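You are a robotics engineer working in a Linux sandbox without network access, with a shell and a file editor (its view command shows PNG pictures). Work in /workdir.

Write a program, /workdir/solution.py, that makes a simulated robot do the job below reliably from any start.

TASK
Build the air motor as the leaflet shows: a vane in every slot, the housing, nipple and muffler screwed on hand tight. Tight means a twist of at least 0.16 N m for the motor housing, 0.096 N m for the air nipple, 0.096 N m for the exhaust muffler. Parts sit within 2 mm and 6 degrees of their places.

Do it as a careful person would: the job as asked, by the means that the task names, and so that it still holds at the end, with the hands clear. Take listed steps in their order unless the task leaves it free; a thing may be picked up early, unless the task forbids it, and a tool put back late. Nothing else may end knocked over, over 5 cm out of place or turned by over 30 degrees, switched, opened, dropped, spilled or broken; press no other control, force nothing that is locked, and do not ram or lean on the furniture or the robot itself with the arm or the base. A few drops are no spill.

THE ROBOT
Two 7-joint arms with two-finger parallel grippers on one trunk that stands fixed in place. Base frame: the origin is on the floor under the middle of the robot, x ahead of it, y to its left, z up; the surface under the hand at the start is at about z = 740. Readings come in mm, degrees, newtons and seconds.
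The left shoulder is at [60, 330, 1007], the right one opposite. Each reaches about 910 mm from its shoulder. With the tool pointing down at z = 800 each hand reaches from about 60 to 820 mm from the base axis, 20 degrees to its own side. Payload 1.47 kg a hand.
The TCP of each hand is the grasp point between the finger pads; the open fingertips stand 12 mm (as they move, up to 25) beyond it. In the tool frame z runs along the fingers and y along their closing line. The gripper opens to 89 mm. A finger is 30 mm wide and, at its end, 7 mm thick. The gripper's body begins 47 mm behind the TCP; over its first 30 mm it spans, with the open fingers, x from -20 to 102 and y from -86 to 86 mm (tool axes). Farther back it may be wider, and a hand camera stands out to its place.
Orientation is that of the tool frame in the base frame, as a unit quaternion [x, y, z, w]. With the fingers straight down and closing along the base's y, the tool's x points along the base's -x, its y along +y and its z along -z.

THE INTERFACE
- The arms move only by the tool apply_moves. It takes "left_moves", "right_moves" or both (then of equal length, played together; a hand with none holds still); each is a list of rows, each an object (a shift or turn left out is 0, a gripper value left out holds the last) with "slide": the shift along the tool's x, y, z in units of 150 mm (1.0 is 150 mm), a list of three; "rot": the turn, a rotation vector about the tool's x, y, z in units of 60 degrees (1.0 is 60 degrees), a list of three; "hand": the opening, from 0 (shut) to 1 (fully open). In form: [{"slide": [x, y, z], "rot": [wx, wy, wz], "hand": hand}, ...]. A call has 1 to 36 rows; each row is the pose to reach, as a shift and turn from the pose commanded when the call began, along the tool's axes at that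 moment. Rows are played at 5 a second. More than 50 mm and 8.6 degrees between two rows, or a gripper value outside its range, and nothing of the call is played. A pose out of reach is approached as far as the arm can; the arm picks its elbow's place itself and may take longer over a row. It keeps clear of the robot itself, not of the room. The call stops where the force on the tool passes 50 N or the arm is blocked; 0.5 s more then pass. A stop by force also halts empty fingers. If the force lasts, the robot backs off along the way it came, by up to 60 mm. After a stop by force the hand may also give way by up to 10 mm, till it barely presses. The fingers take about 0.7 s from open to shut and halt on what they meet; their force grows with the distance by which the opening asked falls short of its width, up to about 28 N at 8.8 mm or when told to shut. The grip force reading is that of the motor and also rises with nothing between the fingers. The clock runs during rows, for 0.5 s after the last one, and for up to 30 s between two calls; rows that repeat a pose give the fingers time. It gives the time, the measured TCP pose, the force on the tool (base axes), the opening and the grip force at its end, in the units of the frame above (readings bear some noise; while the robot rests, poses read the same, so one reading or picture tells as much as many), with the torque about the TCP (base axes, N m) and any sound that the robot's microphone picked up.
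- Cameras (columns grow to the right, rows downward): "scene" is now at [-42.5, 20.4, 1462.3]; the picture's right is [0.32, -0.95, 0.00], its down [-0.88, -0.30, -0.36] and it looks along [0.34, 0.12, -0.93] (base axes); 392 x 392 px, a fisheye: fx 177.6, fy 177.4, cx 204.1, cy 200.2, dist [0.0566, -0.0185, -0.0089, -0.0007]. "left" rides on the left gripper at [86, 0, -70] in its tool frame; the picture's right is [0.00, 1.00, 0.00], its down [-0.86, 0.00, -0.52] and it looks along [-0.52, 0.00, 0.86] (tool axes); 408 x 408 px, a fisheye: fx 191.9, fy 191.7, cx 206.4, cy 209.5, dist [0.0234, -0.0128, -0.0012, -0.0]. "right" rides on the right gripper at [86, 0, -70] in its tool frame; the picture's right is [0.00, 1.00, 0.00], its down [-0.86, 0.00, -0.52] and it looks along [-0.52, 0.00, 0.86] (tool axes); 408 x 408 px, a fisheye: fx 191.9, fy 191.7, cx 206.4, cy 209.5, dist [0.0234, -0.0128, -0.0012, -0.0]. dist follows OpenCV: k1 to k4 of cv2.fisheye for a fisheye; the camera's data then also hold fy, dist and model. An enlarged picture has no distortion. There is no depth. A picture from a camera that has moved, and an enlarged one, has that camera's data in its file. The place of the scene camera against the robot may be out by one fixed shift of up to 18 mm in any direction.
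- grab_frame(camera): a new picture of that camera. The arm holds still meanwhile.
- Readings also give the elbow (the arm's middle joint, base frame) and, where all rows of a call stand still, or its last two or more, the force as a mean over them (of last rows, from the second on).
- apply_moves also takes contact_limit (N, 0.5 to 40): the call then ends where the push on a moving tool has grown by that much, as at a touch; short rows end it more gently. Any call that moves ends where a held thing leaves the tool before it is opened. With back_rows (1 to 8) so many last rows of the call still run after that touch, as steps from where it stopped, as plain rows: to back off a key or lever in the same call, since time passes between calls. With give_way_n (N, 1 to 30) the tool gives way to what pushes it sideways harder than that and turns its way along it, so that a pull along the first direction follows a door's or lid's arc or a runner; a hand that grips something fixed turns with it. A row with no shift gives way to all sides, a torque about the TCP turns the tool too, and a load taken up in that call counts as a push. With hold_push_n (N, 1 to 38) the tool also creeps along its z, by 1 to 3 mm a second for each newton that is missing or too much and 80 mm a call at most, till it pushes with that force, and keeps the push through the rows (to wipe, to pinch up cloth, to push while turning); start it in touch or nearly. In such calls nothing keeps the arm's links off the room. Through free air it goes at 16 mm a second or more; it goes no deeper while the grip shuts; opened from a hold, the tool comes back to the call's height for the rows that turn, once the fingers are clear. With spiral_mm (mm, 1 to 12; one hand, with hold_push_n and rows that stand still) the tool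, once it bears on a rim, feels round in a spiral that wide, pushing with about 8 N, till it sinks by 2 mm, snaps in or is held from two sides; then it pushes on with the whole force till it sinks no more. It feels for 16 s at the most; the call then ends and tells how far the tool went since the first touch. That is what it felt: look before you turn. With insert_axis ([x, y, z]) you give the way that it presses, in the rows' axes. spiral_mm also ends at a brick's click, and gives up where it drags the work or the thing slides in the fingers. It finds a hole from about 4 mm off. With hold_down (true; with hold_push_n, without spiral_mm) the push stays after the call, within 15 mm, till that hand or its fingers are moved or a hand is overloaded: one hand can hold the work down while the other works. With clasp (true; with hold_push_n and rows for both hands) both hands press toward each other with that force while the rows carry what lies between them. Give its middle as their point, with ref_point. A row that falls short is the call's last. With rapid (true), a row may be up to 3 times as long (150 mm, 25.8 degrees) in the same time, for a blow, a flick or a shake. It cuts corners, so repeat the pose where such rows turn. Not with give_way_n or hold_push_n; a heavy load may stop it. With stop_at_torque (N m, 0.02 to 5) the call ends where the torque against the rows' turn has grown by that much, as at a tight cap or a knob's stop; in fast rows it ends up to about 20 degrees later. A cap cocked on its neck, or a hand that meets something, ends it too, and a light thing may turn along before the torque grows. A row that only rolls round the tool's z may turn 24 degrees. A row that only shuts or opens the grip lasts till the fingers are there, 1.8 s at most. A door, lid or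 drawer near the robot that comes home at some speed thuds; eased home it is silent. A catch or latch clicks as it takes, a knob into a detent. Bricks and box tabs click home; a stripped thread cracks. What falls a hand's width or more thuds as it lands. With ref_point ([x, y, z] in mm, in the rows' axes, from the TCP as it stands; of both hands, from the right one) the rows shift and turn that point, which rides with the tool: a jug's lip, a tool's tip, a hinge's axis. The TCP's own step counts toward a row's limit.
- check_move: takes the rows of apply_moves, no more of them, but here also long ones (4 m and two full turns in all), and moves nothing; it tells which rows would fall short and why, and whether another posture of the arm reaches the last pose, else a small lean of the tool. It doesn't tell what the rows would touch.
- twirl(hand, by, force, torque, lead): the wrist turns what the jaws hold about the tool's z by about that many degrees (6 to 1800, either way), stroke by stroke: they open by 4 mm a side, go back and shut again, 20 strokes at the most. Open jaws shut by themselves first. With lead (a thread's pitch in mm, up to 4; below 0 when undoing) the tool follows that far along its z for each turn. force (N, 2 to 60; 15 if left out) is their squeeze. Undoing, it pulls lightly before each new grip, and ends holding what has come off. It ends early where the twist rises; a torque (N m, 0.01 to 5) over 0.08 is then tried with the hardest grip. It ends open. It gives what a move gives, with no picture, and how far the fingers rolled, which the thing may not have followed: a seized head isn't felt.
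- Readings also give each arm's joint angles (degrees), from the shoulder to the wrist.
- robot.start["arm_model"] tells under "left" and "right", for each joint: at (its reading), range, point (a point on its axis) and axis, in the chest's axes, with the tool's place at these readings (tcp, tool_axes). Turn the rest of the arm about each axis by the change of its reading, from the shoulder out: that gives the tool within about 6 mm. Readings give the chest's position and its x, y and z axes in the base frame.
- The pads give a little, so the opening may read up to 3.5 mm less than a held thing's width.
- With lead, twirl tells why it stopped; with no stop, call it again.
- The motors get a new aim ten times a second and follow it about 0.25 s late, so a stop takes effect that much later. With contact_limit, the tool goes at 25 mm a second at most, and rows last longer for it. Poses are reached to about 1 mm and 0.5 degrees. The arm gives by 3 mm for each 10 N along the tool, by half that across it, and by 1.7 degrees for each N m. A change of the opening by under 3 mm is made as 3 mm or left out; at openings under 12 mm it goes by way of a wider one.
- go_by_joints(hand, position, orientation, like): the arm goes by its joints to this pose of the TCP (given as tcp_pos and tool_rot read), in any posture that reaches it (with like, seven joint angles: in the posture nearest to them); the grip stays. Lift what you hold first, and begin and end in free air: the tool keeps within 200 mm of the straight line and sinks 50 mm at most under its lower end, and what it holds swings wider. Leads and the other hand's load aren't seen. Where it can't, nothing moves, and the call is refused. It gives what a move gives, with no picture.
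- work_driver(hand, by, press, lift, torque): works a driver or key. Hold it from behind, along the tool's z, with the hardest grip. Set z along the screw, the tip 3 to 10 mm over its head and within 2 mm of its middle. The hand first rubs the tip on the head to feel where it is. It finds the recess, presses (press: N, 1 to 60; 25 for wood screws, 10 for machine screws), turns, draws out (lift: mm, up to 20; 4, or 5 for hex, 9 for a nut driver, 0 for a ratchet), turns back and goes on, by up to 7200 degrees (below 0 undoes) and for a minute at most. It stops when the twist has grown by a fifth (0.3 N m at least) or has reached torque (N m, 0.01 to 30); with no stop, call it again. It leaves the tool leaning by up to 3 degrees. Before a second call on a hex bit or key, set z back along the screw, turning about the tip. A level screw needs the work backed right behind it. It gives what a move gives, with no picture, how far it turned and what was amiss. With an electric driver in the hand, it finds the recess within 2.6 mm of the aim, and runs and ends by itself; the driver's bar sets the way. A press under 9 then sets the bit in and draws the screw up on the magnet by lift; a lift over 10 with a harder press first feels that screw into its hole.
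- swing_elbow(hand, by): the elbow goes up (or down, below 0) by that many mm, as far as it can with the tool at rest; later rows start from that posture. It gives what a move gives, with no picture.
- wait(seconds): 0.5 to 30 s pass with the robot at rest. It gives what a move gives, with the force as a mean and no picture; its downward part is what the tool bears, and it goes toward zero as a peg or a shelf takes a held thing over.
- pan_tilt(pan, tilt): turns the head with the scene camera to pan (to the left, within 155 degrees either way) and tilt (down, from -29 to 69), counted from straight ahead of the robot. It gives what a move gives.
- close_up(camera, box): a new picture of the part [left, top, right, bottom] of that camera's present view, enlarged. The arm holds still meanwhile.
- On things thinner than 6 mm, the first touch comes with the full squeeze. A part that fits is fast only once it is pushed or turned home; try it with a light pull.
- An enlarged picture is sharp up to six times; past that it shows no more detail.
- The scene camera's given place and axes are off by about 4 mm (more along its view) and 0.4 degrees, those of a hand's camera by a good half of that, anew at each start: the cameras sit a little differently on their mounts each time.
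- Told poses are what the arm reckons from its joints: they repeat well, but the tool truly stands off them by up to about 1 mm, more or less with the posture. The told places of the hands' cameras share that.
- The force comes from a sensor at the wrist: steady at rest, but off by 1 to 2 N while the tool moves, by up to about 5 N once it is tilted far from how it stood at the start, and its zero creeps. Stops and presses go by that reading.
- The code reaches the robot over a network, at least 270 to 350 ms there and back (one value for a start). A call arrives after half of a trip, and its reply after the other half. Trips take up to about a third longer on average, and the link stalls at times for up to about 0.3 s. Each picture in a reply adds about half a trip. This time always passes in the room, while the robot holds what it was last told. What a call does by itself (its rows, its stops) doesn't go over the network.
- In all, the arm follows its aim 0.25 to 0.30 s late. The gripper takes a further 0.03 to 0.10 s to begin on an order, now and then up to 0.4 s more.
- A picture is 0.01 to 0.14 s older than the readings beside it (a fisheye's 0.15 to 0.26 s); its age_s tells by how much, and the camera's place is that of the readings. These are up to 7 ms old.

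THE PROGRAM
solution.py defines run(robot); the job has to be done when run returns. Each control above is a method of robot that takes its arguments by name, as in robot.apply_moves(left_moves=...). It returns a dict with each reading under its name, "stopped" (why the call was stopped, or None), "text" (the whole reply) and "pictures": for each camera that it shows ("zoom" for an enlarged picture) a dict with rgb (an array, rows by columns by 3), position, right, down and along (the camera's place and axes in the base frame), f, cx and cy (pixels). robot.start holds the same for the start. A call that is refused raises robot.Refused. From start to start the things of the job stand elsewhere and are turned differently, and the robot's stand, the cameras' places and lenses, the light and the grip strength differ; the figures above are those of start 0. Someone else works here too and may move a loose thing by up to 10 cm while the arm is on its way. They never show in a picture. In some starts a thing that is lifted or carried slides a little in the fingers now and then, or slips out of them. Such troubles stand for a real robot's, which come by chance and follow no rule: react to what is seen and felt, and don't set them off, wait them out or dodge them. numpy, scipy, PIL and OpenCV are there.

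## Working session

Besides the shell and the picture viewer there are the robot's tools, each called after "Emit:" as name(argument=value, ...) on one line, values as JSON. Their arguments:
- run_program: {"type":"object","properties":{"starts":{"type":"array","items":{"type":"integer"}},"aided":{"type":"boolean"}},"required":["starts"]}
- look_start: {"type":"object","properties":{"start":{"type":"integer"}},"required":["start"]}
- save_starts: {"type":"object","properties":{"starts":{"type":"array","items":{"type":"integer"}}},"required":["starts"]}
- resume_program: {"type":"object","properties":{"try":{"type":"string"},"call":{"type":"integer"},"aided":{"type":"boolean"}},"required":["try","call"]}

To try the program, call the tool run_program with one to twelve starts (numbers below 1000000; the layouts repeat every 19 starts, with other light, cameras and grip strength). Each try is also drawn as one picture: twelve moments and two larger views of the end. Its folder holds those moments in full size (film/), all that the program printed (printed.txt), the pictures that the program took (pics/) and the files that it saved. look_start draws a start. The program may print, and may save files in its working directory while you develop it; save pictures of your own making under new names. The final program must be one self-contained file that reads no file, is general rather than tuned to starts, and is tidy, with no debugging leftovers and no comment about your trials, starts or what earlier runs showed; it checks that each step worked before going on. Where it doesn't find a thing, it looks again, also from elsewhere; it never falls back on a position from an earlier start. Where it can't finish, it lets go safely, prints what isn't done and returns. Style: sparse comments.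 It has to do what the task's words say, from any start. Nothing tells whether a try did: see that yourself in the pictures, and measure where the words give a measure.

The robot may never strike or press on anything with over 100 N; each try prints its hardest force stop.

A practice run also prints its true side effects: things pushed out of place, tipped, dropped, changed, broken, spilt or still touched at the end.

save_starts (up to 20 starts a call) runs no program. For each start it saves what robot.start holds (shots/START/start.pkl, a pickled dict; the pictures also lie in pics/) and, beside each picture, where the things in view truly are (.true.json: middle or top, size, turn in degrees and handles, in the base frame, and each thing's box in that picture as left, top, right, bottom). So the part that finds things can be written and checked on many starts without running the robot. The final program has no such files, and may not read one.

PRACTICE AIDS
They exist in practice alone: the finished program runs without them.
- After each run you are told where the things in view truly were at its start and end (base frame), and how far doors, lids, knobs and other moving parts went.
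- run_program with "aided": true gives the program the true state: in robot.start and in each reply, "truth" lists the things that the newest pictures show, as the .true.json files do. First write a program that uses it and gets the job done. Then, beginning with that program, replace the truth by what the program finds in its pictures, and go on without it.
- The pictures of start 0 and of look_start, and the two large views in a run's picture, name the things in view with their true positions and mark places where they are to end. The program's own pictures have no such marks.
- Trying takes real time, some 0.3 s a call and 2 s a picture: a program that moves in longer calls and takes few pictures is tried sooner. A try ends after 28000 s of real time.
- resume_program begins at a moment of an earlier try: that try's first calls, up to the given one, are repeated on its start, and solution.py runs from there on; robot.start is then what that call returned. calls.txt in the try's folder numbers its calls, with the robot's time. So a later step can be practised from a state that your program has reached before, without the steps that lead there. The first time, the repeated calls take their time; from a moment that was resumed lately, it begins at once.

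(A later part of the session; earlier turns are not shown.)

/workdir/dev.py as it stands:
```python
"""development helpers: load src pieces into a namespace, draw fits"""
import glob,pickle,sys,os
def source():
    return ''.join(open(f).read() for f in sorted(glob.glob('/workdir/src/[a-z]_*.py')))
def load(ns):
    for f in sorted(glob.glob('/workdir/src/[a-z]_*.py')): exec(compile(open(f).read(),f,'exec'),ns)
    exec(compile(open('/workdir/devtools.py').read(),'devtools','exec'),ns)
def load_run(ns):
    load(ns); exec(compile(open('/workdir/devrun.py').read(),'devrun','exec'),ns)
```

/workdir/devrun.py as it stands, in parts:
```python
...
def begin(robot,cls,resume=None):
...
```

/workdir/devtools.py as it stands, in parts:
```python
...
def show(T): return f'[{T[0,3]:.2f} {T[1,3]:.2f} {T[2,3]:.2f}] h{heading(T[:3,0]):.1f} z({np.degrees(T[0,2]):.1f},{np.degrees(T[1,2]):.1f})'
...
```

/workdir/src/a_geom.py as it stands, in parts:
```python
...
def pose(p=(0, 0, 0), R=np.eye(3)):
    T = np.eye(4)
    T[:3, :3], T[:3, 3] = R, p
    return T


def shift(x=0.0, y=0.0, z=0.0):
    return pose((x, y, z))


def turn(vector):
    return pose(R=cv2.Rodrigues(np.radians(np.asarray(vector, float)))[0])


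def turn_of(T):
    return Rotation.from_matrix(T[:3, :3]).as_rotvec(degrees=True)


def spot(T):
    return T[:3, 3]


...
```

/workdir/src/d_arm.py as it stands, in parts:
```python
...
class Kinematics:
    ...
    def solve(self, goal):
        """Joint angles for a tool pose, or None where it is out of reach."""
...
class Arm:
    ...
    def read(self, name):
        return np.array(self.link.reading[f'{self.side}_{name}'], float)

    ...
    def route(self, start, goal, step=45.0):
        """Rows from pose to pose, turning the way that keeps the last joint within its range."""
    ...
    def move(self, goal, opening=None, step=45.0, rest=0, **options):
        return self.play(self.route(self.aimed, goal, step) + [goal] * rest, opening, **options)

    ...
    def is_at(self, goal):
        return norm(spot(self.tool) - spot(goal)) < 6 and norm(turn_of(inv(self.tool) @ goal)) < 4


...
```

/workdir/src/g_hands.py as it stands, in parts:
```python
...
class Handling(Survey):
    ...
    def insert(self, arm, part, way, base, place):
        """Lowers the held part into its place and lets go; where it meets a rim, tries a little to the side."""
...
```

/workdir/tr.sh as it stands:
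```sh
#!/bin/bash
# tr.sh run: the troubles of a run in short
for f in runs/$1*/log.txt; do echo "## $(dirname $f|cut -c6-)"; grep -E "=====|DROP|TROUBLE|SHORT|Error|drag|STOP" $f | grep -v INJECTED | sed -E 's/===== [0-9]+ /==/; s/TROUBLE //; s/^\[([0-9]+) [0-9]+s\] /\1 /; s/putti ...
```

```bash
cd /workdir; ./tr.sh 033; grep -h SHORT runs/033*/log.txt | cut -c1-500 | head -8
```

```text
## 033_start0

48 ==first bearing: 63 STOP stopped in row 11 (right hand): held thi; 63 right arm stopped on its way: stopped in row ; 
108 ==liner: 115 DROP liner -0.20; 
151 ==rotor: 159 DROP rotor 0.77; 177 rotor is not on its seat; 
348 ==vane 6: 351 vane has moved; 356 vane has moved; 
387 ==end plate: 396 DROP end plate 0.82; 415 end plate is not on its seat; 428 end plate is not where it was; 
463 ==second bearing: 477 DROP bearing 0.66; 536 bearing is not to be seen; 608 bearing is not to be seen; 
last 
## 033_start1

106 ==rotor: 113 DROP rotor 0.94; 127 rotor is not on its seat; 
242 ==vane 5: 250 STOP stopped in row 19 (left hand): held thi; 250 left arm stopped on its way: stopped in row ; 
287 ==vane 6: 296 DROP vane 0.69; 
309 ==end plate: 317 DROP end plate 0.16; 
385 ==housing: 392 DROP housing 0.32; 
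489 ==nipple: 496 DROP nipple 0.25; 572 nipple is not where it was; 
724 ==muffler: 731 STOP stopped in row 4 (right hand): held thi; 731 right arm stopped on its way: stopped in row; 757 drag [-35.   0.   0.] [ 0.8  0.7 -0.7]; 780 fingers missed muffler; 805 drag [-35.   0.   0.] [ 1.1  0.3 -1. ]; 829 DROP muffler 0.08; 856 STOP stopped in row 13 (right hand): held th; 856 right arm stopped on its way: stopped in row; 883 drag [-35.   0.   0.] [2.4 0.5 3.1]; 
last 920 ==screwing down muffler
## 033_start2

65 ==first bearing: 79 DROP bearing 0.12; 133 STOP stopped in row 1 (right hand): held thi; 133 fingers missed bearing; 
197 ==rotor: 205 DROP rotor 0.50; 
253 ==vane 1: 257 vane has moved; 262 vane has moved; 267 vane has moved; 272 vane has moved; 
295 ==vane 2: 298 vane has moved; 303 vane has moved; 308 vane has moved; 313 vane has moved; 318 vane has moved; 325 DROP vane -0.18; 
387 ==vane 3: 391 vane has moved; 396 vane has moved; 401 vane has moved; 406 vane has moved; 411 vane has moved; 420 DROP vane 0.57; 443 vane is not on its seat; 475 drag [ 0. 35.  0.] [-0.2 -1.5  3.1]; 
541 ==vane 4: 545 vane has moved; 550 vane has moved; 555 vane has moved; 560 vane has moved; 565 vane has moved; 570 vane has moved; 
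593 ==vane 5: 600 DROP vane 0.29; 656 drag [ 0. 35.  0.] [-0.1 -0.3  3.5]; 680 drag [ 0. 35.  0.] [-0.6 -1.3  4.4]; 764 drag [ 0. 35.  0.] [ 0.  -0.9  2. ]; 778 no hand can bring vane to its place; 
877 ==vane 6: 907 vane is not on its seat; 1000 vane is not to be seen; 1083 vane is not to be seen; 
last 
## 033_start5

78 ==liner: 81 liner is not where it was; 
131 ==vane 1: 137 DROP vane -0.18; 
209 ==vane 3: 212 vane has moved; 216 vane has moved; 
237 ==vane 4: 243 DROP vane -0.19; 259 vane has moved; 263 vane has moved; 
285 ==vane 5: 288 vane has moved; 292 vane has moved; 
313 ==vane 6: 316 vane has moved; 320 vane has moved; 
351 ==end plate: 358 DROP end plate 0.29; 
623 ==muffler: 631 DROP muffler 0.37; 
last 673 ==screwing down muffler
## 033_start6

89 ==liner: 97 DROP liner 0.21; 
133 ==rotor: 141 DROP rotor 0.98; 
201 ==vane 2: 204 vane has moved; 209 vane has moved; 214 vane has moved; 219 vane has moved; 
261 ==vane 4: 264 vane has moved; 274 SHORT left [556.32 7.20 889.05] h-74.9 z(0.1; 277 robot refused: it found no way there; nothin; 280 SHORT left [556.32 7.20 889.05] h-74.9 z(0.1; 283 robot refused: it found no way there; nothin; 286 SHORT left [556.32 7.20 889.05] h-74.9 z(0.1; 289 robot refused: it found no way there; nothin; 292 SHORT left [556.32 7.20 889.05] h-74.9 z(0.1; 295 robot refused: it found no way there; nothin; 297 SHORT left [556.32 7.20 889.05] h-74.9 z(0.1; 300 robot refused: it found no way there; nothin; 307 something is in way of vane; 380 vane does not go in; 435 SHORT right [556.66 7.43 888.82] h-73.5 z(0.; 438 robot refused: it found no way there; nothin; 441 SHORT right [556.66 7.43 888.82] h-73.5 z(0.; 444 robot refused: it found no way there; nothin; 447 SHORT right [556.66 7.43 888.82] h-73.5 z(0.; 450 robot refused: it found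 no way there; nothin; 453 SHORT right [556.66 7.43 888.82] h-73.5 z(0.; 456 robot refused: it found no way there; nothin; 
last 
## 033_start7

113 ==vane 1: 120 DROP vane 0.13; 
191 ==vane 3: 198 DROP vane 0.78; 219 vane is not on its seat; 249 drag [ 0. 35.  0.] [-0.5 -1.4  3.3]; 266 SHORT left [465.38 178.85 807.32] h143.5 z(-; 269 robot refused: it found no way there; nothin; 272 SHORT left [465.38 178.85 807.32] h143.5 z(-; 275 robot refused: it found no way there; nothin; 278 SHORT left [465.38 178.85 807.32] h143.5 z(-; 327 STOP stopped in row 13 (left hand): held thi; 380 STOP stopped in row 4 (left hand): held thin; 380 left arm stopped on its way: stopped in row ; 407 SHORT left [485.67 138.24 802.23] h-60.0 z(2; 410 robot refused: it found no way there; nothin; 412 SHORT left [486.02 140.43 805.90] h-11.8 z(3; 415 robot refused: it found no way there; nothin; 417 SHORT left [486.02 140.43 805.90] h-11.8 z(3; 420 robot refused: it found no way there; nothin; 422 SHORT left [486.02 140.43 805.90] h-11.8 z(3; 425 robot refused: it found no way there; nothin; 427 SHORT left [486.02 140.43 805.90] h-11.8 z(3; 430 robot refused: it found no way there; nothin; 432 SHORT left [486.02 140.43 805.90] h-11.8 z(3; 435 robot refused: it found no way there; nothin; 437 SHORT left [486.02 140.43 805.90] h-11.8 z(3; 440 robot refused: it found no way there; nothin; 442 SHORT left [486.02 140.43 805.90] h-11.8 z(3; 447 SHORT left [300.00 450.00 1000.00] h-90.0 z(; 
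last 
[274 538s] SHORT left [556.32 7.20 889.05] h-74.9 z(0.1,-0.3) [557.10 4.50 896.80] h-75.0 z(0.2,-0.5) [-11.8  43.8  61.4  90.2 -40.   70.1 -18.2] t: 537.6
[280 551s] SHORT left [556.32 7.20 889.05] h-74.9 z(0.1,-0.3) [556.90 5.00 896.20] h-75.0 z(0.2,-0.3) [-11.4  43.3  60.7  90.3 -39.6  69.8 -18.4] t: 551.1
[286 565s] SHORT left [556.32 7.20 889.05] h-74.9 z(0.1,-0.3) [558.20 5.60 895.40] h-74.9 z(0.6,-0.2) [-11.4  43.4  60.7  90.3 -39.9  69.6 -18.2] t: 564.7
[292 578s] SHORT left [556.32 7.20 889.05] h-74.9 z(0.1,-0.3) [558.20 5.60 895.30] h-75.0 z(0.0,-0.3) [-11.4  43.7  60.8  90.1 -39.8  69.9 -18.4] t: 578.3
[297 590s] SHORT left [556.32 7.20 889.05] h-74.9 z(0.1,-0.3) [558.30 6.40 894.90] h-74.9 z(0.2,-0.3) [-11.1  43.1  59.9  90.2 -39.1  69.5 -18.8] t: 590.5
[435 845s] SHORT right [556.66 7.43 888.82] h-73.5 z(0.2,0.4) [498.20 -6.70 920.70] h15.8 z(-0.1,0.2) [  56.3   67.5  -74.1   46.7 -116.7  -94.6  175.8] t: 845.1
[441 856s] SHORT right [556.66 7.43 888.82] h-73.5 z(0.2,0.4) [440.10 -200.20 956.30] h-32.9 z(0.2,0.5) [  72.1   65.2 -102.7  105.7 -116.8  -94.7  175.3] t: 855.9
[447 865s] SHORT right [556.66 7.43 888.82] h-73.5 z(0.2,0.4) [401.00 -269.80 968.70] h-48.7 z(0.8,0.6) [  71.3   65.3 -111.   118.9 -120.7  -94.8  175.2] t: 865.3
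```

```bash
cd /workdir && grep -B2 -A2 "has moved" runs/033_start2/log.txt | cut -c1-150 | head -14; echo; awk '/vane 4/,0' runs/033_start6/log.txt | cut -c1-170 | head -24; grep -A22 "SHORT" runs/033_start6/log.txt | sed -n 2,6p | cut -c1-200;  grep -A3 "SHORT" runs/033_start7/log.txt | grep SHORT | cut -c1-200 | sed -n '1p;2p;4p;5p;12p'
```

```text
[253 500s] plan vane left [519.20 314.97 796.02] h0.2 z(0.0,-0.0) [636.19 -3.41 835.50] h44.4 z(0.1,-0.0)
[257 516s] see vane 0.67 [520.23 314.45 743.87] h0.2 z(-0.1,0.1) d [10.03 89.48  3.89] r [-0.1 -0.1 -0.1]
[257 516s] TROUBLE the vane has moved
[259 519s] plan vane left [529.13 314.55 796.03] h0.2 z(0.1,-0.1) [636.19 -3.41 835.50] h44.4 z(0.1,-0.0)
[262 524s] see vane 0.88 [510.54 314.30 743.88] h0.2 z(-0.3,0.3) d [ 0.34 89.37  3.9 ] r [-0.2 -0.2  0. ]
[262 524s] TROUBLE the vane has moved
[264 527s] plan vane left [519.25 314.59 796.07] h0.2 z(0.3,-0.3) [636.19 -3.41 835.50] h44.4 z(0.1,-0.0)
[267 532s] see vane 0.55 [520.46 314.46 743.88] h0.4 z(-0.3,0.2) d [10.26 89.49  3.9 ] r [ 0.  -0.   0.2]
[267 532s] TROUBLE the vane has moved
[269 535s] plan vane left [529.15 314.74 796.07] h0.4 z(0.3,-0.2) [636.19 -3.41 835.50] h44.4 z(0.1,-0.0)
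[272 540s] see vane 0.89 [510.30 314.23 743.89] h0.3 z(-0.4,0.2) d [ 0.1 89.3  3.9] r [ 0.  -0.1 -0. ]
[272 540s] TROUBLE the vane has moved
[274 544s] plan vane left [518.92 314.48 796.09] h0.3 z(0.4,-0.2) [636.19 -3.41 835.50] h44.4 z(0.1,-0.0)
[277 549s] see vane 0.81 [510.35 314.60 743.88] h0.1 z(-0.6,-0.2) d [ 0.15 89.68  3.9 ] r [ 0.4 -0.2 -0.2]

[261 510s] ===== 7 vane 4
[261 510s] STATE 
[261 510s] plan vane left [468.92 257.59 796.03] h-0.0 z(0.0,-0.0) [556.15 7.84 836.06] h-74.8 z(0.0,-0.1)
[264 517s] see vane 0.60 [469.95 256.56 743.88] h-0.2 z(-0.0,0.1) d [ 10.03 -19.03   3.89] r [-0.1 -0.  -0.2]
[264 517s] TROUBLE the vane has moved
[266 521s] plan vane left [478.93 256.62 796.03] h-0.2 z(0.0,-0.1) [556.15 7.84 836.06] h-74.8 z(0.0,-0.1)
[269 525s] see vane 0.54 [469.98 256.61 743.86] h-0.7 z(-0.0,0.1) d [ 10.06 -18.97   3.87] r [ 0.1  0.  -0.5]
[271 530s] down off [ 0.24 -0.08 -0.01] [ 0.1 -0.2 -0.1] F [0.2 0.1 0. ] 
[272 531s] grip off [ 0.24 -0.08  0.09] [ 0.1 -0.2 -0.1] F [0.  0.2 0. ] 2.8 
[274 538s] SHORT left [556.32 7.20 889.05] h-74.9 z(0.1,-0.3) [557.10 4.50 896.80] h-75.0 z(0.2,-0.5) [-11.8  43.8  61.4  90.2 -40.   70.1 -18.2] t: 537.6
left_tcp_pos: [557.1, 4.5, 896.8]
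left_tool_rot: [0.793, -0.609, 0.004, 0.002]
left_ft_force: [-0.1, -0.7, 10.2]
left_mean force: [-0.18, -0.35, 9.97]
left_ft_torque: [0.15, 0.07, 0.02]
left_opening: 2.8
left_grasp_force: 25.2
left_joint angles: [-11.8, 43.8, 61.4, 90.2, -40.0, 70.1, -18.2]
[277 544s] TROUBLE the robot refused: it found no way there; nothing moved
[280 551s] SHORT left [556.32 7.20 889.05] h-74.9 z(0.1,-0.3) [556.90 5.00 896.20] h-75.0 z(0.2,-0.3) [-11.4  43.3  60.7  90.3 -39.6  69.8 -18.4] t: 551.1
left_tcp_pos: [556.9, 5.0, 896.2]
left_tool_rot: [0.793, -0.609, 0.003, 0.001]
left_ft_force: [-0.1, -0.6, 9.8]
left_mean force: [-0.15, -0.33, 9.41]
left_tcp_pos: [557.1, 4.5, 896.8]
left_tool_rot: [0.793, -0.609, 0.004, 0.002]
left_ft_force: [-0.1, -0.7, 10.2]
left_mean force: [-0.18, -0.35, 9.97]
left_ft_torque: [0.15, 0.07, 0.02]
[266 525s] SHORT left [465.38 178.85 807.32] h143.5 z(-9.3,7.5) [439.40 189.10 890.90] h36.6 z(5.4,3.6) [  77.    82.6 -106.4  116.  -103.2  -94.8  175.3] t: 524.6
[272 539s] SHORT left [465.38 178.85 807.32] h143.5 z(-9.3,7.5) [355.60 359.90 962.60] h72.2 z(3.1,8.0) [  64.1   77.2 -122.4  133.3 -121.2  -94.7  175.5] t: 538.6
[407 877s] SHORT left [485.67 138.24 802.23] h-60.0 z(22.8,-39.5) [496.10 123.70 892.60] h120.7 z(-23.5,38.5) [   4.5   86.3  102.2   56.3  -90.   154.1 -175.7] t: 877.2
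[412 885s] SHORT left [486.02 140.43 805.90] h-11.8 z(34.4,-30.5) [308.00 435.00 995.40] h121.1 z(-23.6,38.4) [ -59.8   94.6  122.   123.7  -40.9  168.5 -141.8] t: 885.0
[447 922s] SHORT left [300.00 450.00 1000.00] h-90.0 z(0.0,0.0) [307.80 436.10 999.80] h121.1 z(-23.6,38.4) [ -59.1   94.9  122.7  122.9  -39.1  169.4 -139.7] t: 921.5
```

```bash
cd /workdir; cat > solution.py <<'E'
import sys,os; sys.path.insert(0,'/workdir')
import dev; dev.load_run(globals())
def rows_of(arm,poses):
    return [{'slide':(spot(inv(arm.aimed)@T)/150).tolist(),'rot':(turn_of(inv(arm.aimed)@T)/60).tolist()} for T in poses]
def run(robot):
    c=begin(robot,Job,'033_start7/state191.pkl'); a=c.arms[0]; a.aimed=a.tool
    print(show(a.tool),a.read('joint angles'),a.kinematics.solve(a.tool))
    goal=pose((465.38,178.85,807.32))@turn((7.5*-1,-9.3*1,0))@aim(-36.5); goal=pose((465.38,178.85,887.32),(turn((7.5,9.3,0))@aim(-36.5))[:3,:3]); print(show(goal),a.kinematics.solve(goal))
    up=shift(z=60)@a.tool
    rows=[up]+a.route(up,goal); print(len(rows))
    r=robot.check_move(left_moves=rows_of(a,rows[:36])); print({k:v for k,v in r.items() if k not in('pictures','text')}); print(r['text'][:900])
    for k in (len(rows)//2,):
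        r=robot.check_move(left_moves=rows_of(a,rows[::4]+rows[-1:])); print(r['text'][:900])
    r=robot.check_move(left_moves=rows_of(a,[up])); print(r['text'][:600]); print({k:v for k,v in r.items() if k not in('pictures','text')})
    a.move(up)
    for p,yaw in(((465,179,900),60),((465,179,900),0),((465,179,900),-15),((556,7,900),-20),((556,7,900),100),((650,-80,900),200),((650,-80,900),260),((400,400,900),280),((400,400,900),300)):
        g=pose(p)@aim(yaw); a.move(g,rest=2); print(p,yaw,a.is_at(g),a.read('joint angles'),a.kinematics.solve(g))
E
```

```text
(no output)
```

Emit:
resume_program(try="033_start7", call=191)

```text
start 7: the program ran to its end; ended at 384 s after 13 calls; force stops 0; side effects: none; picture: runs/034_start7/film.png
truly, at the start (base frame, mm): motor bearing middle [630.0, -83.0, 768.0], turned -90.0 degrees; motor bearing middle [630.0, -139.0, 768.0], turned -90.0 degrees; cylinder liner middle [484.0, 209.0, 758.0], turned 22.0 degrees; slotted rotor middle [520.0, -127.0, 780.0], turned -143.0 degrees; rotor vane middle [510.0, 465.0, 762.0], turned 0.0 degrees; rotor vane middle [510.0, 429.0, 762.0], turned 0.0 degrees; rotor vane middle [510.0, 393.0, 762.0], turned 0.0 degrees; rotor vane middle [510.0, 357.0, 762.0], turned 0.0 degrees; rotor vane middle [510.0, 321.0, 762.0], turned 0.0 degrees; rotor vane middle [510.0, 285.0, 762.0], turned 0.0 degrees; end plate middle [608.0, 387.0, 747.0], turned 147.0 degrees; motor housing middle [520.0, -19.0, 774.0], turned -11.0 degrees; air nipple middle [520.0, 54.0, 748.0], turned -61.0 degrees; exhaust muffler middle [424.0, 110.0, 748.0], turned -148.0 degrees; motor manifold middle [620.0, 130.0, 777.0], turned -90.0 degrees; motor leaflet middle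 [860.0, 348.0, 873.0], turned -92.0 degrees
truly, at the end (base frame, mm): motor bearing middle [620.0, 130.0, 770.0], turned 90.0 degrees; motor bearing middle [630.0, -139.0, 768.0], turned -90.0 degrees; cylinder liner middle [620.0, 129.0, 792.0], turned -91.0 degrees; slotted rotor middle [621.0, 130.0, 806.0], turned -60.0 degrees; rotor vane middle [608.0, 137.0, 792.0], turned -31.0 degrees; rotor vane middle [608.0, 122.0, 792.0], turned 29.0 degrees; end plate middle [608.0, 387.0, 747.0], turned 147.0 degrees; motor housing middle [520.0, -19.0, 774.0], turned -11.0 degrees; air nipple middle [520.0, 54.0, 748.0], turned -61.0 degrees; exhaust muffler middle [424.0, 110.0, 748.0], turned -148.0 degrees; motor manifold middle [620.0, 130.0, 777.0], turned -90.0 degrees; filter lid middle [495.0, 800.0, 754.0], turned -90.0 degrees
[600.00 117.10 878.10] h-150.5 z(-0.1,0.1) [  37.3   27.3  -18.8   96.9   10.1   57.7 -135.4] [  21.53   26.03   -0.     97.03   -0.03   57.1  -128.9 ]
[465.38 178.85 887.32] h143.6 z(-9.2,7.4) [ 21.78   7.     0.35 120.52  -3.84  63.98 167.65]
40
{'stopped': None, 'left hand would fall short': 'row 25, 26, 27, 28, 29, 30, 31, 32, 33, 34, 35 (row 25: joint 7 at its end (1 is at the shoulder); short by 1.0 mm and 83.0 degrees; another posture of the arm reaches the last pose)'}
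left hand would fall short: row 25, 26, 27, 28, 29, 30, 31, 32, 33, 34, 35 (row 25: joint 7 at its end (1 is at the shoulder); short by 1.0 mm and 83.0 degrees; another posture of the arm reaches the last pose)
left hand would fall short: row 7, 8, 9, 10 (row 7: joint 7 at its end (1 is at the shoulder); short by 4.0 mm and 83.0 degrees; another posture of the arm reaches the last pose)
every row is in reach
{'stopped': None, 'every row is in reach': ''}
(465, 179, 900) 60 True [ 41.7  -2.3 -21.1 131.2  -0.8  50.8 -99.1] [ 20.46  -2.24  -0.01 131.15  -0.    51.09 -99.52]
(465, 179, 900) 0 True [  41.6   -2.4  -21.2  131.2   -0.8   51.1 -159. ] [  20.46   -2.24   -0.01  131.16   -0.     51.09 -159.53]
(465, 179, 900) -15 True [  41.6   -2.6  -21.1  131.5   -1.2   50.6 -173.4] [  20.46   -2.24   -0.01  131.16   -0.     51.09 -174.53]
(556, 7, 900) -20 True [  47.9   28.   -18.3   92.     9.7   61.6 -172.7] [  33.07   26.73   -0.     92.24    0.     61.03 -166.91]
(556, 7, 900) 100 True [ 64.8  32.9 -40.3  91.5  22.9  64.1 -61. ] [ 33.07  26.74  -0.    92.22   0.    61.04 -46.91]
(650, -80, 900) 200 False [ 41.4  70.7 -41.   20.7  38.5  93.2  40.7] None
(650, -80, 900) 260 False [ 38.2  66.2 -14.7  25.9  13.3  88.3  70.9] None
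(400, 400, 900) 280 True [ 29.5 -23.8 -40.  146.5 -19.   53.7 103.3] [-11.63 -18.73  -0.01 147.55  -0.01  51.18  88.38]
(400, 400, 900) 300 True [ 25.  -22.7 -35.6 146.9 -16.2  53.1 121.6] [-11.63 -18.73  -0.01 147.55  -0.01  51.18 108.39]
```

```bash
cd /workdir && ls && wc -l src/* && cat src/a_geom.py src/b_shapes.py src/c_vision.py
```

```text
__pycache__
cal.py
dev.py
devrun.py
devtools.py
drops.py
ed.py
fake.py
full.py
kin.py
layouts.py
lib0.py
lint.py
mont.py
old
par.sh
pics
runs
seats.py
shots
solution.py
src
start0
t1.py
t10.py
t11.py
t12.py
t13.py
t14.py
t15.py
t16.py
t17.py
t18.py
t19.py
t2.py
t20.py
t21.py
t22.py
t23.py
t24.py
t25.py
t26.py
t27.py
t28.py
t3.py
t4.py
t5.py
t6.py
t7.py
t8.py
t9.py
tr.sh
   83 src/a_geom.py
  197 src/b_shapes.py
  186 src/c_vision.py
  160 src/c_zfind.py
  213 src/d_arm.py
  326 src/e_cell.py
  156 src/f_plan.py
  261 src/g_hands.py
  279 src/h_job.py
 1861 total
"""Builds the air motor with two arms, guided by edge models of the parts in the hand cameras."""
import math
from collections import namedtuple
from contextlib import suppress
from functools import cached_property, lru_cache, reduce
from itertools import chain, product

import cv2
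import numpy as np
from scipy.spatial.transform import Rotation

inv = np.linalg.inv
norm = np.linalg.norm
X, Y, Z = np.eye(3)


class Trouble(Exception):
    """A step did not work and may be tried again."""


class Impasse(Trouble):
    """There is no use in trying again."""


# ---------------------------------------------------------------- poses (4 x 4, mm and degrees)

def pose(p=(0, 0, 0), R=np.eye(3)):
    T = np.eye(4)
    T[:3, :3], T[:3, 3] = R, p
    return T


def shift(x=0.0, y=0.0, z=0.0):
    return pose((x, y, z))


def turn(vector):
    return pose(R=cv2.Rodrigues(np.radians(np.asarray(vector, float)))[0])


def turn_of(T):
    return Rotation.from_matrix(T[:3, :3]).as_rotvec(degrees=True)


def spot(T):
    return T[:3, 3]


def apply(T, points):
    return np.asarray(points, float) @ T[:3, :3].T + spot(T)


def unit(v):
    return v / (norm(v, axis=-1, keepdims=True) + 1e-12)


def angle(a, b):
    return math.degrees(math.acos(np.clip(unit(a) @ unit(b), -1, 1)))


def heading(v):
    return math.degrees(math.atan2(v[1], v[0]))


def tilt(T):
    return angle(T[:3, 2], Z)


def wrap(degrees, period=360):
    return (degrees + period / 2) % period - period / 2


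def aim(yaw=0.0, pitch=0.0):
    """Tool turned downward; at yaw 0 the camera is on the -x side and pitch leans the fingers to +x."""
    return turn(Z * yaw) @ turn(Y * (180 - pitch))


def yaw_of(tool):
    return heading(tool[:3, 1]) - 90


def grid(*axes):
    return np.stack(np.meshgrid(*axes, indexing='ij'), -1).reshape(-1, len(axes))


# ---------------------------------------------------------------- shapes

def largest(*values):
    return reduce(np.maximum, values)


class Shape:
    """A thing in its own frame: solids for sight lines and clearance, edges for finding it in pictures."""

    def __init__(self, name, height=0.0, radius=0.0, period=360):
        self.name, self.height, self.radius, self.period = name, height, radius, period
        self.solids, self.flanks, self.edges = [], [], []

    def tube(self, r, z0, z1, bore=-99, x=0.0, bore_x=0.0, outlined=True):
        self.solids.append(lambda a, b, c: largest(np.hypot(a - x, b) - r, bore - np.hypot(a - bore_x, b), z0 - c, c - z1))
        if outlined:
            self.flanks.append((x, r, z0, r, z1))
        return self

    def lathe(self, *profile):
        radii, levels = zip(*profile)
        self.solids.append(lambda a, b, c: largest(np.hypot(a, b) - np.interp(c, levels, radii), levels[0] - c, c - levels[-1]))
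        self.flanks += [(0, *low, *high) for low, high in zip(profile, profile[1:])]
        for k, (r, z) in enumerate(profile):
            if r > min(radii) or k in (0, len(profile) - 1):
                self.ring(z, r)
        return self

    def block(self, xs, ys, zs):
        self.solids.append(lambda a, b, c: largest(xs[0] - a, a - xs[1], ys[0] - b, b - ys[1], zs[0] - c, c - zs[1]))
        return self

    def hexagon(self, across, z0, z1, levels):
        self.solids.append(lambda a, b, c: largest(np.maximum(abs(b), abs(a) * 0.866 + abs(b) * 0.5) - across / 2,
                                                   z0 - c, c - z1))
        corners = [turn(Z * 60 * k)[:3, 0] * across / math.sqrt(3) for k in range(7)]
        for a, b in zip(corners, corners[1:]):
            for z in levels:
                self.line(a + Z * z, b + Z * z)
            self.line(a + Z * z0, a + Z * z1)
        return self

    def ring(self, z, *radii, x=0.0):
        for r in radii:
            a = np.linspace(0, 2 * np.pi, int(14 + 3 * r), endpoint=False)
            self.edges.append(np.c_[x + r * np.cos(a), r * np.sin(a), z + 0 * a, -np.sin(a), np.cos(a), 0 * a])
        return self

    def line(self, a, b, step=1.3):
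        self.edges.append(line(a, b, step))
        return self

    @cached_property
    def hull(self):
        return np.vstack(self.edges)[:, :3]

    def distance(self, points):
        return reduce(np.minimum, [solid(*np.moveaxis(points, -1, 0)) for solid in self.solids])

    def outline(self, eye):
        """Points and directions of all edges, with the flanks of round solids as seen from eye."""
        rows = list(self.edges)
        for x, r0, z0, r1, z1 in self.flanks:
            d = eye - X * x
            lean = (r0 + (r1 - r0) * (d[2] - z0) / (z1 - z0)) / (norm(d[:2]) + 1e-6)
            for side in (-1, 1) if abs(lean) < 0.9 else ():
                out = turn(Z * (heading(d) + side * math.degrees(math.acos(lean))))[:3, 0]
                rows.append(line(X * x + out * r0 + Z * z0, X * x + out * r1 + Z * z1, 0.7 + r0 / 15))
        return np.vstack(rows)


def line(a, b, step):
    a, b = np.array(a, float), np.array(b, float)
    n = max(1, int(norm(b - a) / step))
    along = (np.arange(n)[:, None] + 1) / (n + 1)
    return np.c_[a + along * (b - a), np.tile(unit(b - a), (n, 1))]


# Heights above the manifold's foot; its x axis points to the dowel pin and the red IN port.
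DECK, BOSS, ROTOR_SEAT, PIN_TOP, PIN_X, PORT_X = 22.0, 34.0, 26.6, 74.8, 24.65, 66.15


def manifold_shape():
    s = Shape('manifold', BOSS, 86).block((-82, 82), (-33, 33), (0, DECK))
    s.tube(29, DECK, BOSS, bore=13.1, outlined=False).tube(1.9, BOSS, PIN_TOP, x=PIN_X)
    s.ring(BOSS - 0.35, 28.62, 14.2)
    for k in (-1, 1):
        s.ring(DECK, 13.15, 7.9, x=k * PORT_X)
        s.line((-77, k * 32.85, DECK), (77, k * 32.85, DECK), 2.5).line((k * 81.9, -28, DECK), (k * 81.9, 28, DECK), 2.5)
    return s


def rotor_shape():
    s = Shape('rotor', 79.5, 20, 60).tube(5, 0, 7.6, outlined=False).tube(20, 7.6, 43.1).tube(4.9, 43.1, 78.3)
    s.ring(79.5, 3.6).ring(7.8, 19.95).ring(0, 4.2)
    for k in range(6):
        T = turn(Z * 60 * k)
        s.line(*apply(T, [(9, -1.85, 43.05), (9, 1.85, 43.05)]), 0.9)
        for y in (-1.85, 1.85):
            s.line(*apply(T, [(9, y, 43.05), (19.6, y, 43.05)]), 1.0)
        a = np.radians(np.linspace(10, 50, 8) + 60 * k)
        s.edges.append(np.c_[19.93 * np.cos(a), 19.93 * np.sin(a), 43.05 + 0 * a, -np.sin(a), np.cos(a), 0 * a])
    return s


def vane_shape():
    s = Shape('vane', 35.6, 5.2, 180).block((-5, 5), (-1.5, 1.5), (0, 35.6))
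    for k, z in product((-1, 1), (0, 35.6)):
        s.line((-5, 1.5 * k, z), (5, 1.5 * k, z), 0.9).line((5 * k, -1.5, z), (5 * k, 1.5, z), 0.5)
    for x, y in product((-5, 5), (-1.5, 1.5)):
        s.line((x, y, 0), (x, y, 35.6))
    return s


def fitting_shape(name, *top):
    s = Shape(name, top[-1][1], 10, 60).lathe((5.1, 0), (6.2, 1.2), (6.2, 8.8)).lathe(*top)
    return s.hexagon(17.05, 8.8, 20.1, (9.67, 19.35))


def rack_shape(long, wide, high):
    s = Shape('rack', high, long + 5, 180).block((-wide, wide), (-long, long), (0, high))
    for k in (-1, 1):
        s.line((k * wide, -long, high), (k * wide, long, high), 4).line((-wide, k * long, high), (wide, k * long, high))
    return s


def stand_shape(setback, lean):
    """The room that a leaflet stand takes behind the front edge of its foot."""
    s = Shape('stand', 0, 500).line((0, -150, 0), (0, 150, 0), 3).block((0, 200), (-260, 260), (0, 4))
    s.solids.append(lambda a, b, c: largest((setback + lean * c - a) / math.hypot(1, lean), abs(b) - 260, c - 270))
    return s


MANIFOLD = manifold_shape()
BEARING = (Shape('bearing', 8, 13, 0).tube(13, 0, 8, bore=5)
           .ring(8, 12.71, 11.04, 6.92, 5.26).ring(0.23, 13).ring(0, 11.04, 6.92, 5.26))
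LINER = (Shape('liner', 36, 29.1).tube(29.05, 0, 36, bore=23.4, bore_x=-3.06).ring(36, 2.69, x=PIN_X)
         .ring(35.84, 29.05).ring(35.62, 23.42, x=-3.06).ring(0.16, 29.05).ring(0.38, 23.42, x=-3.06))
ROTOR = rotor_shape()
VANE = vane_shape()
PLATE = (Shape('end plate', 14.2, 29.1).tube(29, 0, 6, bore=5.4, outlined=False)
         .tube(17, 6, 13.4, bore=13.1).tube(16.3, 13, 14.2, bore=14.1, outlined=False)
         .ring(5.71, 29.07).ring(6, 5.9).ring(14.3, 16.21, 14.18).ring(6, 2.68, x=PIN_X).ring(0.35, 29.05, 5.9))
HOUSING = (Shape('housing', 69.3, 32.4, 60).tube(32.35, 0, 56.8).hexagon(44.45, 56.8, 69.3, (69.3,))
           .ring(69.3, 6.49).ring(56.8, 32.39).ring(1, 32.35).ring(0, 29.6))
NIPPLE = fitting_shape('nipple', (6, 20.1), (6, 27.1), (4, 29.1), (4, 32.1), (5.85, 34.1), (5.85, 37.1), (4, 39.1), (4, 44.1))
MUFFLER = fitting_shape('muffler', (7.75, 20.1), (6.2, 39.8), (4.5, 42.1))
VANE_RACK = rack_shape(115, 19.7, 16.5)
BEARING_RACK = rack_shape(135.3, 28.1, 15)
RACK_PLACES = {VANE_RACK: [(VANE, shift(y=y, z=3.9)) for y in range(-90, 91, 36)],
               BEARING_RACK: [(BEARING, shift(y=y, z=24)) for y in (42.5, -13.5)]}
LEAFLET = stand_shape(0, 0.24)
LEAFLET_BACK = stand_shape(16, 0.3)


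def tip(opening):
    """How far the fingertips stand beyond the TCP."""
    return math.sqrt(55 ** 2 - (opening / 2 - 9.03) ** 2) - 29.84


def open_fingers_shape():
    s = Shape('fingers')
    for k in (-1, 1):
        s.line((-13.5, 44.06 * k, -16), (-13.5, 44.06 * k, 6)).line((-9, 44.06 * k, 10), (9, 44.06 * k, 10))
        s.line((17.5, 50.44 * k, -6), (17.5, 50.44 * k, 5)).line((9.5, 57.3 * k, -17), (9.5, 57.3 * k, -5))
        s.line((16.2, 46.2 * k, 9.35), (16.2, 49.9 * k, 9.35), 0.4)
    return s


OPEN_FINGERS = open_fingers_shape()


@lru_cache(maxsize=None)
def fingers_shape(opening):
    s, h, end = Shape('fingers', 0, 110), opening / 2, tip(opening)
    s.solids.append(lambda a, b, c: largest(np.hypot(np.maximum(abs(a) - 14, 0), np.maximum(c - end + 3, 0)) - 3,
                                            h - abs(b), abs(b) - h - 6))
    s.solids.append(lambda a, b, c: largest(abs(a) - 9.5, h + 5 - abs(b), abs(b) - h - 13, c - end + 8))
    return s


@lru_cache(maxsize=None)
def hand_points(opening):
    """The surface of fingers, links, gripper body, camera and wrist in the tool frame."""
    h, end, span = opening / 2, tip(opening), np.linspace
    corner = [(k * (13.9 + 2.6 * math.cos(a)), end - 2.6 + 2.6 * math.sin(a)) for k in (-1, 1) for a in span(0, np.pi / 2, 5)]
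    plate = np.r_[corner, grid(span(-9, 9, 7), [end]), grid(span(-16.5, 16.5, 11), end - span(5, 38, 11))]
    side = np.vstack([np.insert(plate, 1, y, 1) for y in (h, h + 6)]
                     + [grid(span(-9.5, 9.5, 5), [h + 13], end - span(8, 40, 9)),
                        grid(span(-18, 18, 4), span(h, h + 20, 4), [end - 40]),
                        grid(span(-18, 18, 4), span(8, 57 + 0.33 * opening, 9), [-24, -38])])
    a = span(0, 2 * np.pi, 24, endpoint=False)
    wrist = [np.c_[48 * np.cos(a), 48 * np.sin(a), z + 0 * a] for z in span(-110, -290, 8)]
    return np.vstack([side, side * [1, -1, 1], grid(span(-21, 21, 5), span(-55, 55, 11), [-47, -75, -100]),
                      grid(span(30, 103, 7), span(-25, 25, 5), [-47, -75, -100]), *wrist])


# ---------------------------------------------------------------- pictures

SIGHT = 0.8 + 160 * np.linspace(0, 1, 60) ** 1.6
SIGHT_GAP = np.minimum(SIGHT / 4 - 0.5, 0.8)


class View:
    """An enlarged picture with its camera's pose."""

    def __init__(self, picture, camera, fingers=()):
        self.rgb, self.camera, self.fingers = picture['rgb'], camera, fingers
        self.f, self.centre = picture['f'], np.array([picture['cx'], picture['cy']])
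        self.size = self.rgb.shape[0]
        self.image = cv2.GaussianBlur(self.rgb.astype(np.float32), (0, 0), 0.8)
        gx, gy = (cv2.Sobel(self.image, cv2.CV_32F, *d) / 8 for d in ((1, 0), (0, 1)))
        self.slope = np.sqrt((gx * gx + gy * gy).sum(2))
        self.grain = max(0.6, float(np.percentile(self.slope, 30)))
        doubled = np.dstack([(gx * gx - gy * gy).sum(2), 2 * (gx * gy).sum(2)])
        self.flow = doubled / (self.slope ** 2 + (4 * self.grain) ** 2)[..., None]
        self.flows = {0: self.flow}

    def project(self, points):
        Q = (points - spot(self.camera)) @ self.camera[:3, :3]
        return self.centre + self.f * Q[..., :2] / np.maximum(Q[..., 2:], 1)

    def on_level(self, pixels, z):
        rays = np.insert((pixels - self.centre) / self.f, 2, 1, -1) @ self.camera[:3, :3].T
        return spot(self.camera) + rays * (z - self.camera[2, 3]) / np.minimum(rays[..., 2:], -0.05)

    def scale(self, point):
        """Pixels per mm at a point."""
        return self.f / max(30, (point - spot(self.camera)) @ self.camera[:3, 2])

    def shows(self, pixels, margin=3):
        return ((pixels > margin) & (pixels < self.size - 1 - margin)).all(-1)

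    @cached_property
    def colours(self):
        """How much each pixel has of each colour, judged against the grey of the bench."""
        logs = np.log(self.image + 6)
        grey = np.ptp(logs, axis=2) < 0.35
        r, g, b = np.moveaxis(logs - (np.median(logs[grey], 0) if grey.any() else 0), 2, 0)
        plain = cv2.erode((abs(r - b) < 0.3).astype(np.uint8), np.ones((5, 5)))
        masks = {'red': (r - g > 0.2) & (r - g > 2 * (g - b)), 'blue': b - r > 0.18,
                 'brass': (g - b > 0.25) & (r - g < 0.7),
                 'brown': (r - b > 0.3) & (r - g > 0.12) & (r - g < 2.5 * (g - b) + 0.3),
                 'umber': (r - g > 0.37) & (abs(g - b - 0.7 * (r - g)) < 0.4 * (r - g)),
                 'bright': np.clip(2.5 * g, 0, 1) * plain, 'dark': np.clip(-1.5 * g - 0.2, 0, 1) * plain,
                 'steel': np.clip(self.slope / (10 * self.grain) - 0.4, 0, 1) * plain}
        return {name: mask.astype(np.float32) for name, mask in masks.items()}

    @cached_property
    def past_fingers(self):
        """1 for the pixels that no finger covers."""
        mask = np.ones(self.slope.shape, np.uint8)
        for points in self.fingers:
            cv2.fillConvexPoly(mask, cv2.convexHull(self.project(points).astype(np.int32)), 0)
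        return cv2.erode(mask, np.ones((9, 9)))

    def share(self, colour, points):
        """The share of the points that have the colour."""
        pixels = self.project(np.asarray(points))[None]
        return float((sample(self.colours[colour], pixels) * self.shows(pixels)).mean())

    def blurred_flow(self, blur):
        blur = round(blur * 2) / 2
        if blur not in self.flows:
            self.flows[blur] = cv2.GaussianBlur(self.flow * self.past_fingers[..., None], (0, 0), blur)
        return self.flows[blur]

    def unhidden(self, points, things, gap=SIGHT_GAP):
        """Which points have a free line of sight past the things."""
        sight = points[:, None] + unit(spot(self.camera) - points)[:, None] * SIGHT[:, None]
        clear = np.ones(len(points), bool)
        for shape, T in things:
            near = clear & (norm(points - spot(T), axis=1) < shape.radius + shape.height + SIGHT[-1])
            if near.any() and shape.solids:
                clear[near] = (shape.distance(apply(inv(T), sight[near])) > gap).all(1)
        return clear

    def edges(self, shape, T, others=(), most=9999):
        """The shape's edge points (and directions) that nothing hides; of those that coincide, only one."""
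        rows = shape.outline(apply(inv(T), spot(self.camera)))
        stride = 1 + len(rows) // most
        rows = rows[::stride]
        rows = rows[self.shows(self.project(apply(T, rows[:, :3])), -20)]
        rows = rows[self.unhidden(apply(T, rows[:, :3]), [(shape, T)], -0.25)]
        cells = np.round(self.project(apply(T, rows[:, :3])) / (0.8 * stride * self.scale(spot(T))))
        rows = rows[np.unique(cells @ (1, 9999), return_index=True)[1]]
        return rows[self.unhidden(apply(T, rows[:, :3]), others)]

    def trace(self, rows, T):
        """Edge points in the base frame, their pixels and the edges' normals in the picture."""
        points = apply(T, rows[:, :3])
        pixels = self.project(points)
        along = unit(self.project(points + 0.1 * rows[:, 3:] @ T[:3, :3].T) - pixels)
        return points, pixels, along[:, ::-1] * [1, -1]

    def nearest_edges(self, pixels, normals, reach):
        """Offset along each normal to the best edge in reach, and whether there is one."""
        steps = np.arange(-math.ceil(reach) - 1, math.ceil(reach) + 1.1, 0.5)
        across = pixels[:, None] + steps[:, None] * normals[:, None]
        along = (normals[:, ::-1] * [1, -1])[:, None]
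        profile = sum(sample(self.image, across + k * along) for k in (-2, -1, 0, 1, 2)) / 5
        g, steps = norm(profile[:, 2:] - profile[:, :-2], axis=2), steps[2:-2]
        a, b, c = g[:, :-2], g[:, 1:-1], g[:, 2:]
        worth = np.where((b > a) & (b >= c) & (b > 2.5 * self.grain), np.sqrt(b) * np.exp(-(steps / reach) ** 2), 0)
        best = np.arange(len(pixels)), worth.argmax(1)
        a, b, c = a[best], b[best], c[best]
        offsets = steps[best[1]] + 0.25 * (a - c) / np.minimum(a - 2 * b + c, -1e-6)
        return offsets, (worth[best] > 0) & self.shows(pixels)

    def match(self, rows, T, shifts=np.zeros((1, 3)), blur=0.0):
        """How well the picture's edges run along the model's (-1 to 1), for each shift of it."""
        points, _, normals = self.trace(rows, T)
        pixels = self.project(points + shifts[:, None])
        doubled = np.c_[normals[:, 0] ** 2 - normals[:, 1] ** 2, 2 * normals.prod(1)]
        return ((sample(self.blurred_flow(blur), pixels) * doubled).sum(2) * self.shows(pixels)).mean(1)


def sample(image, pixels):
    pixels = pixels.astype(np.float32)
    return cv2.remap(image, pixels[..., 0], pixels[..., 1], cv2.INTER_LINEAR, borderMode=cv2.BORDER_REPLICATE)


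def fit(views, shape, T, spread, others=(), reach=2.0, prior=None, axes=np.eye(3)):
    """Pose that lays the shape's edges on the pictures' edges, and how well they agree.

    spread says how far (along and about the given axes) the shape's middle may lie from the prior pose."""
    prior = T if prior is None else prior
    middle = Z * shape.height / 2
    frame = np.kron(np.eye(2), axes)
    stiffness = frame @ np.diag(1 / np.square(spread)) @ frame.T
    for k, part in enumerate((1, 0.7, 0.5, 0.35, 0.25, 0.15, 0, 0)):
        if k in (0, 3, 6):
            seen = [(view, view.edges(shape, T, others)) for view in views]
            seen = [(view, rows) for view, rows in seen if len(rows) > 8]
        if not seen:
            return T, 0.0
        centre, slopes, misses, widths = apply(T, middle), [], [], []
        for view, rows in seen:
            points, pixels, normals = view.trace(rows, T)
            width = float(np.clip(part * reach * view.scale(centre), 2, 30))
            offsets, found = view.nearest_edges(pixels, normals, width)
            g = np.stack([((view.project(points + 0.01 * e) - pixels) * normals).sum(1) * 100 for e in np.eye(3)], 1)
            slopes.append(np.c_[g, np.radians(np.cross(points - centre, g))][found])
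            misses.append(offsets[found])
            widths.append(np.full(found.sum(), width / 3))
        J, miss, width = np.vstack(slopes), np.concatenate(misses), np.concatenate(widths)
        off = np.r_[centre - apply(prior, middle), turn_of(T @ inv(prior))]
        step = np.zeros(6)
        for _ in range(4):
            weight = 25 / (len(miss) + 30) / (1 + ((miss - J @ step) / width) ** 2)
            step = np.linalg.solve(J.T @ (weight[:, None] * J) + stiffness, J.T @ (weight * miss) - stiffness @ off)
        T = pose(centre + step[:3]) @ turn(step[3:]) @ pose(-centre) @ T
    return T, float(np.mean([view.match(rows, T)[0] for view, rows in seen]))


def best_fit(fits):
    return max(fits, key=lambda item: item[1])


def search(views, shape, guesses, shifts, others=(), blur=1.0, keep=3):
    """The best few of the guessed poses, each at its best shift."""
    found = []
    for T in guesses:
        seen = [(view, view.edges(shape, T, others, 250)) for view in views]
        scores = [view.match(rows, T, shifts, blur * view.scale(spot(T))) * math.sqrt(len(rows))
                  for view, rows in seen if len(rows) > 12]
        if scores:
            found.append((sum(scores).max(), pose(shifts[sum(scores).argmax()]) @ T))
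    return [T for _, T in sorted(found, key=lambda item: -item[0])[:keep]]


def disc(radius, step):
    points = grid(*[np.arange(-(radius // step), radius // step + 1) * step] * 2, [0])
    return points[norm(points, axis=1) <= radius]


def locate(view, shape, guesses, radius, spread, others=()):
    """Pose and score of a shape that stands within radius of one of the guesses."""
    step = max(0.6, radius / 14)
    starts = search([view], shape, guesses, disc(radius, step), others, step / 2)
    return best_fit([fit([view], shape, T, spread, others, 0.6 + step) for T in starts] + [(guesses[0], 0.0)])
```

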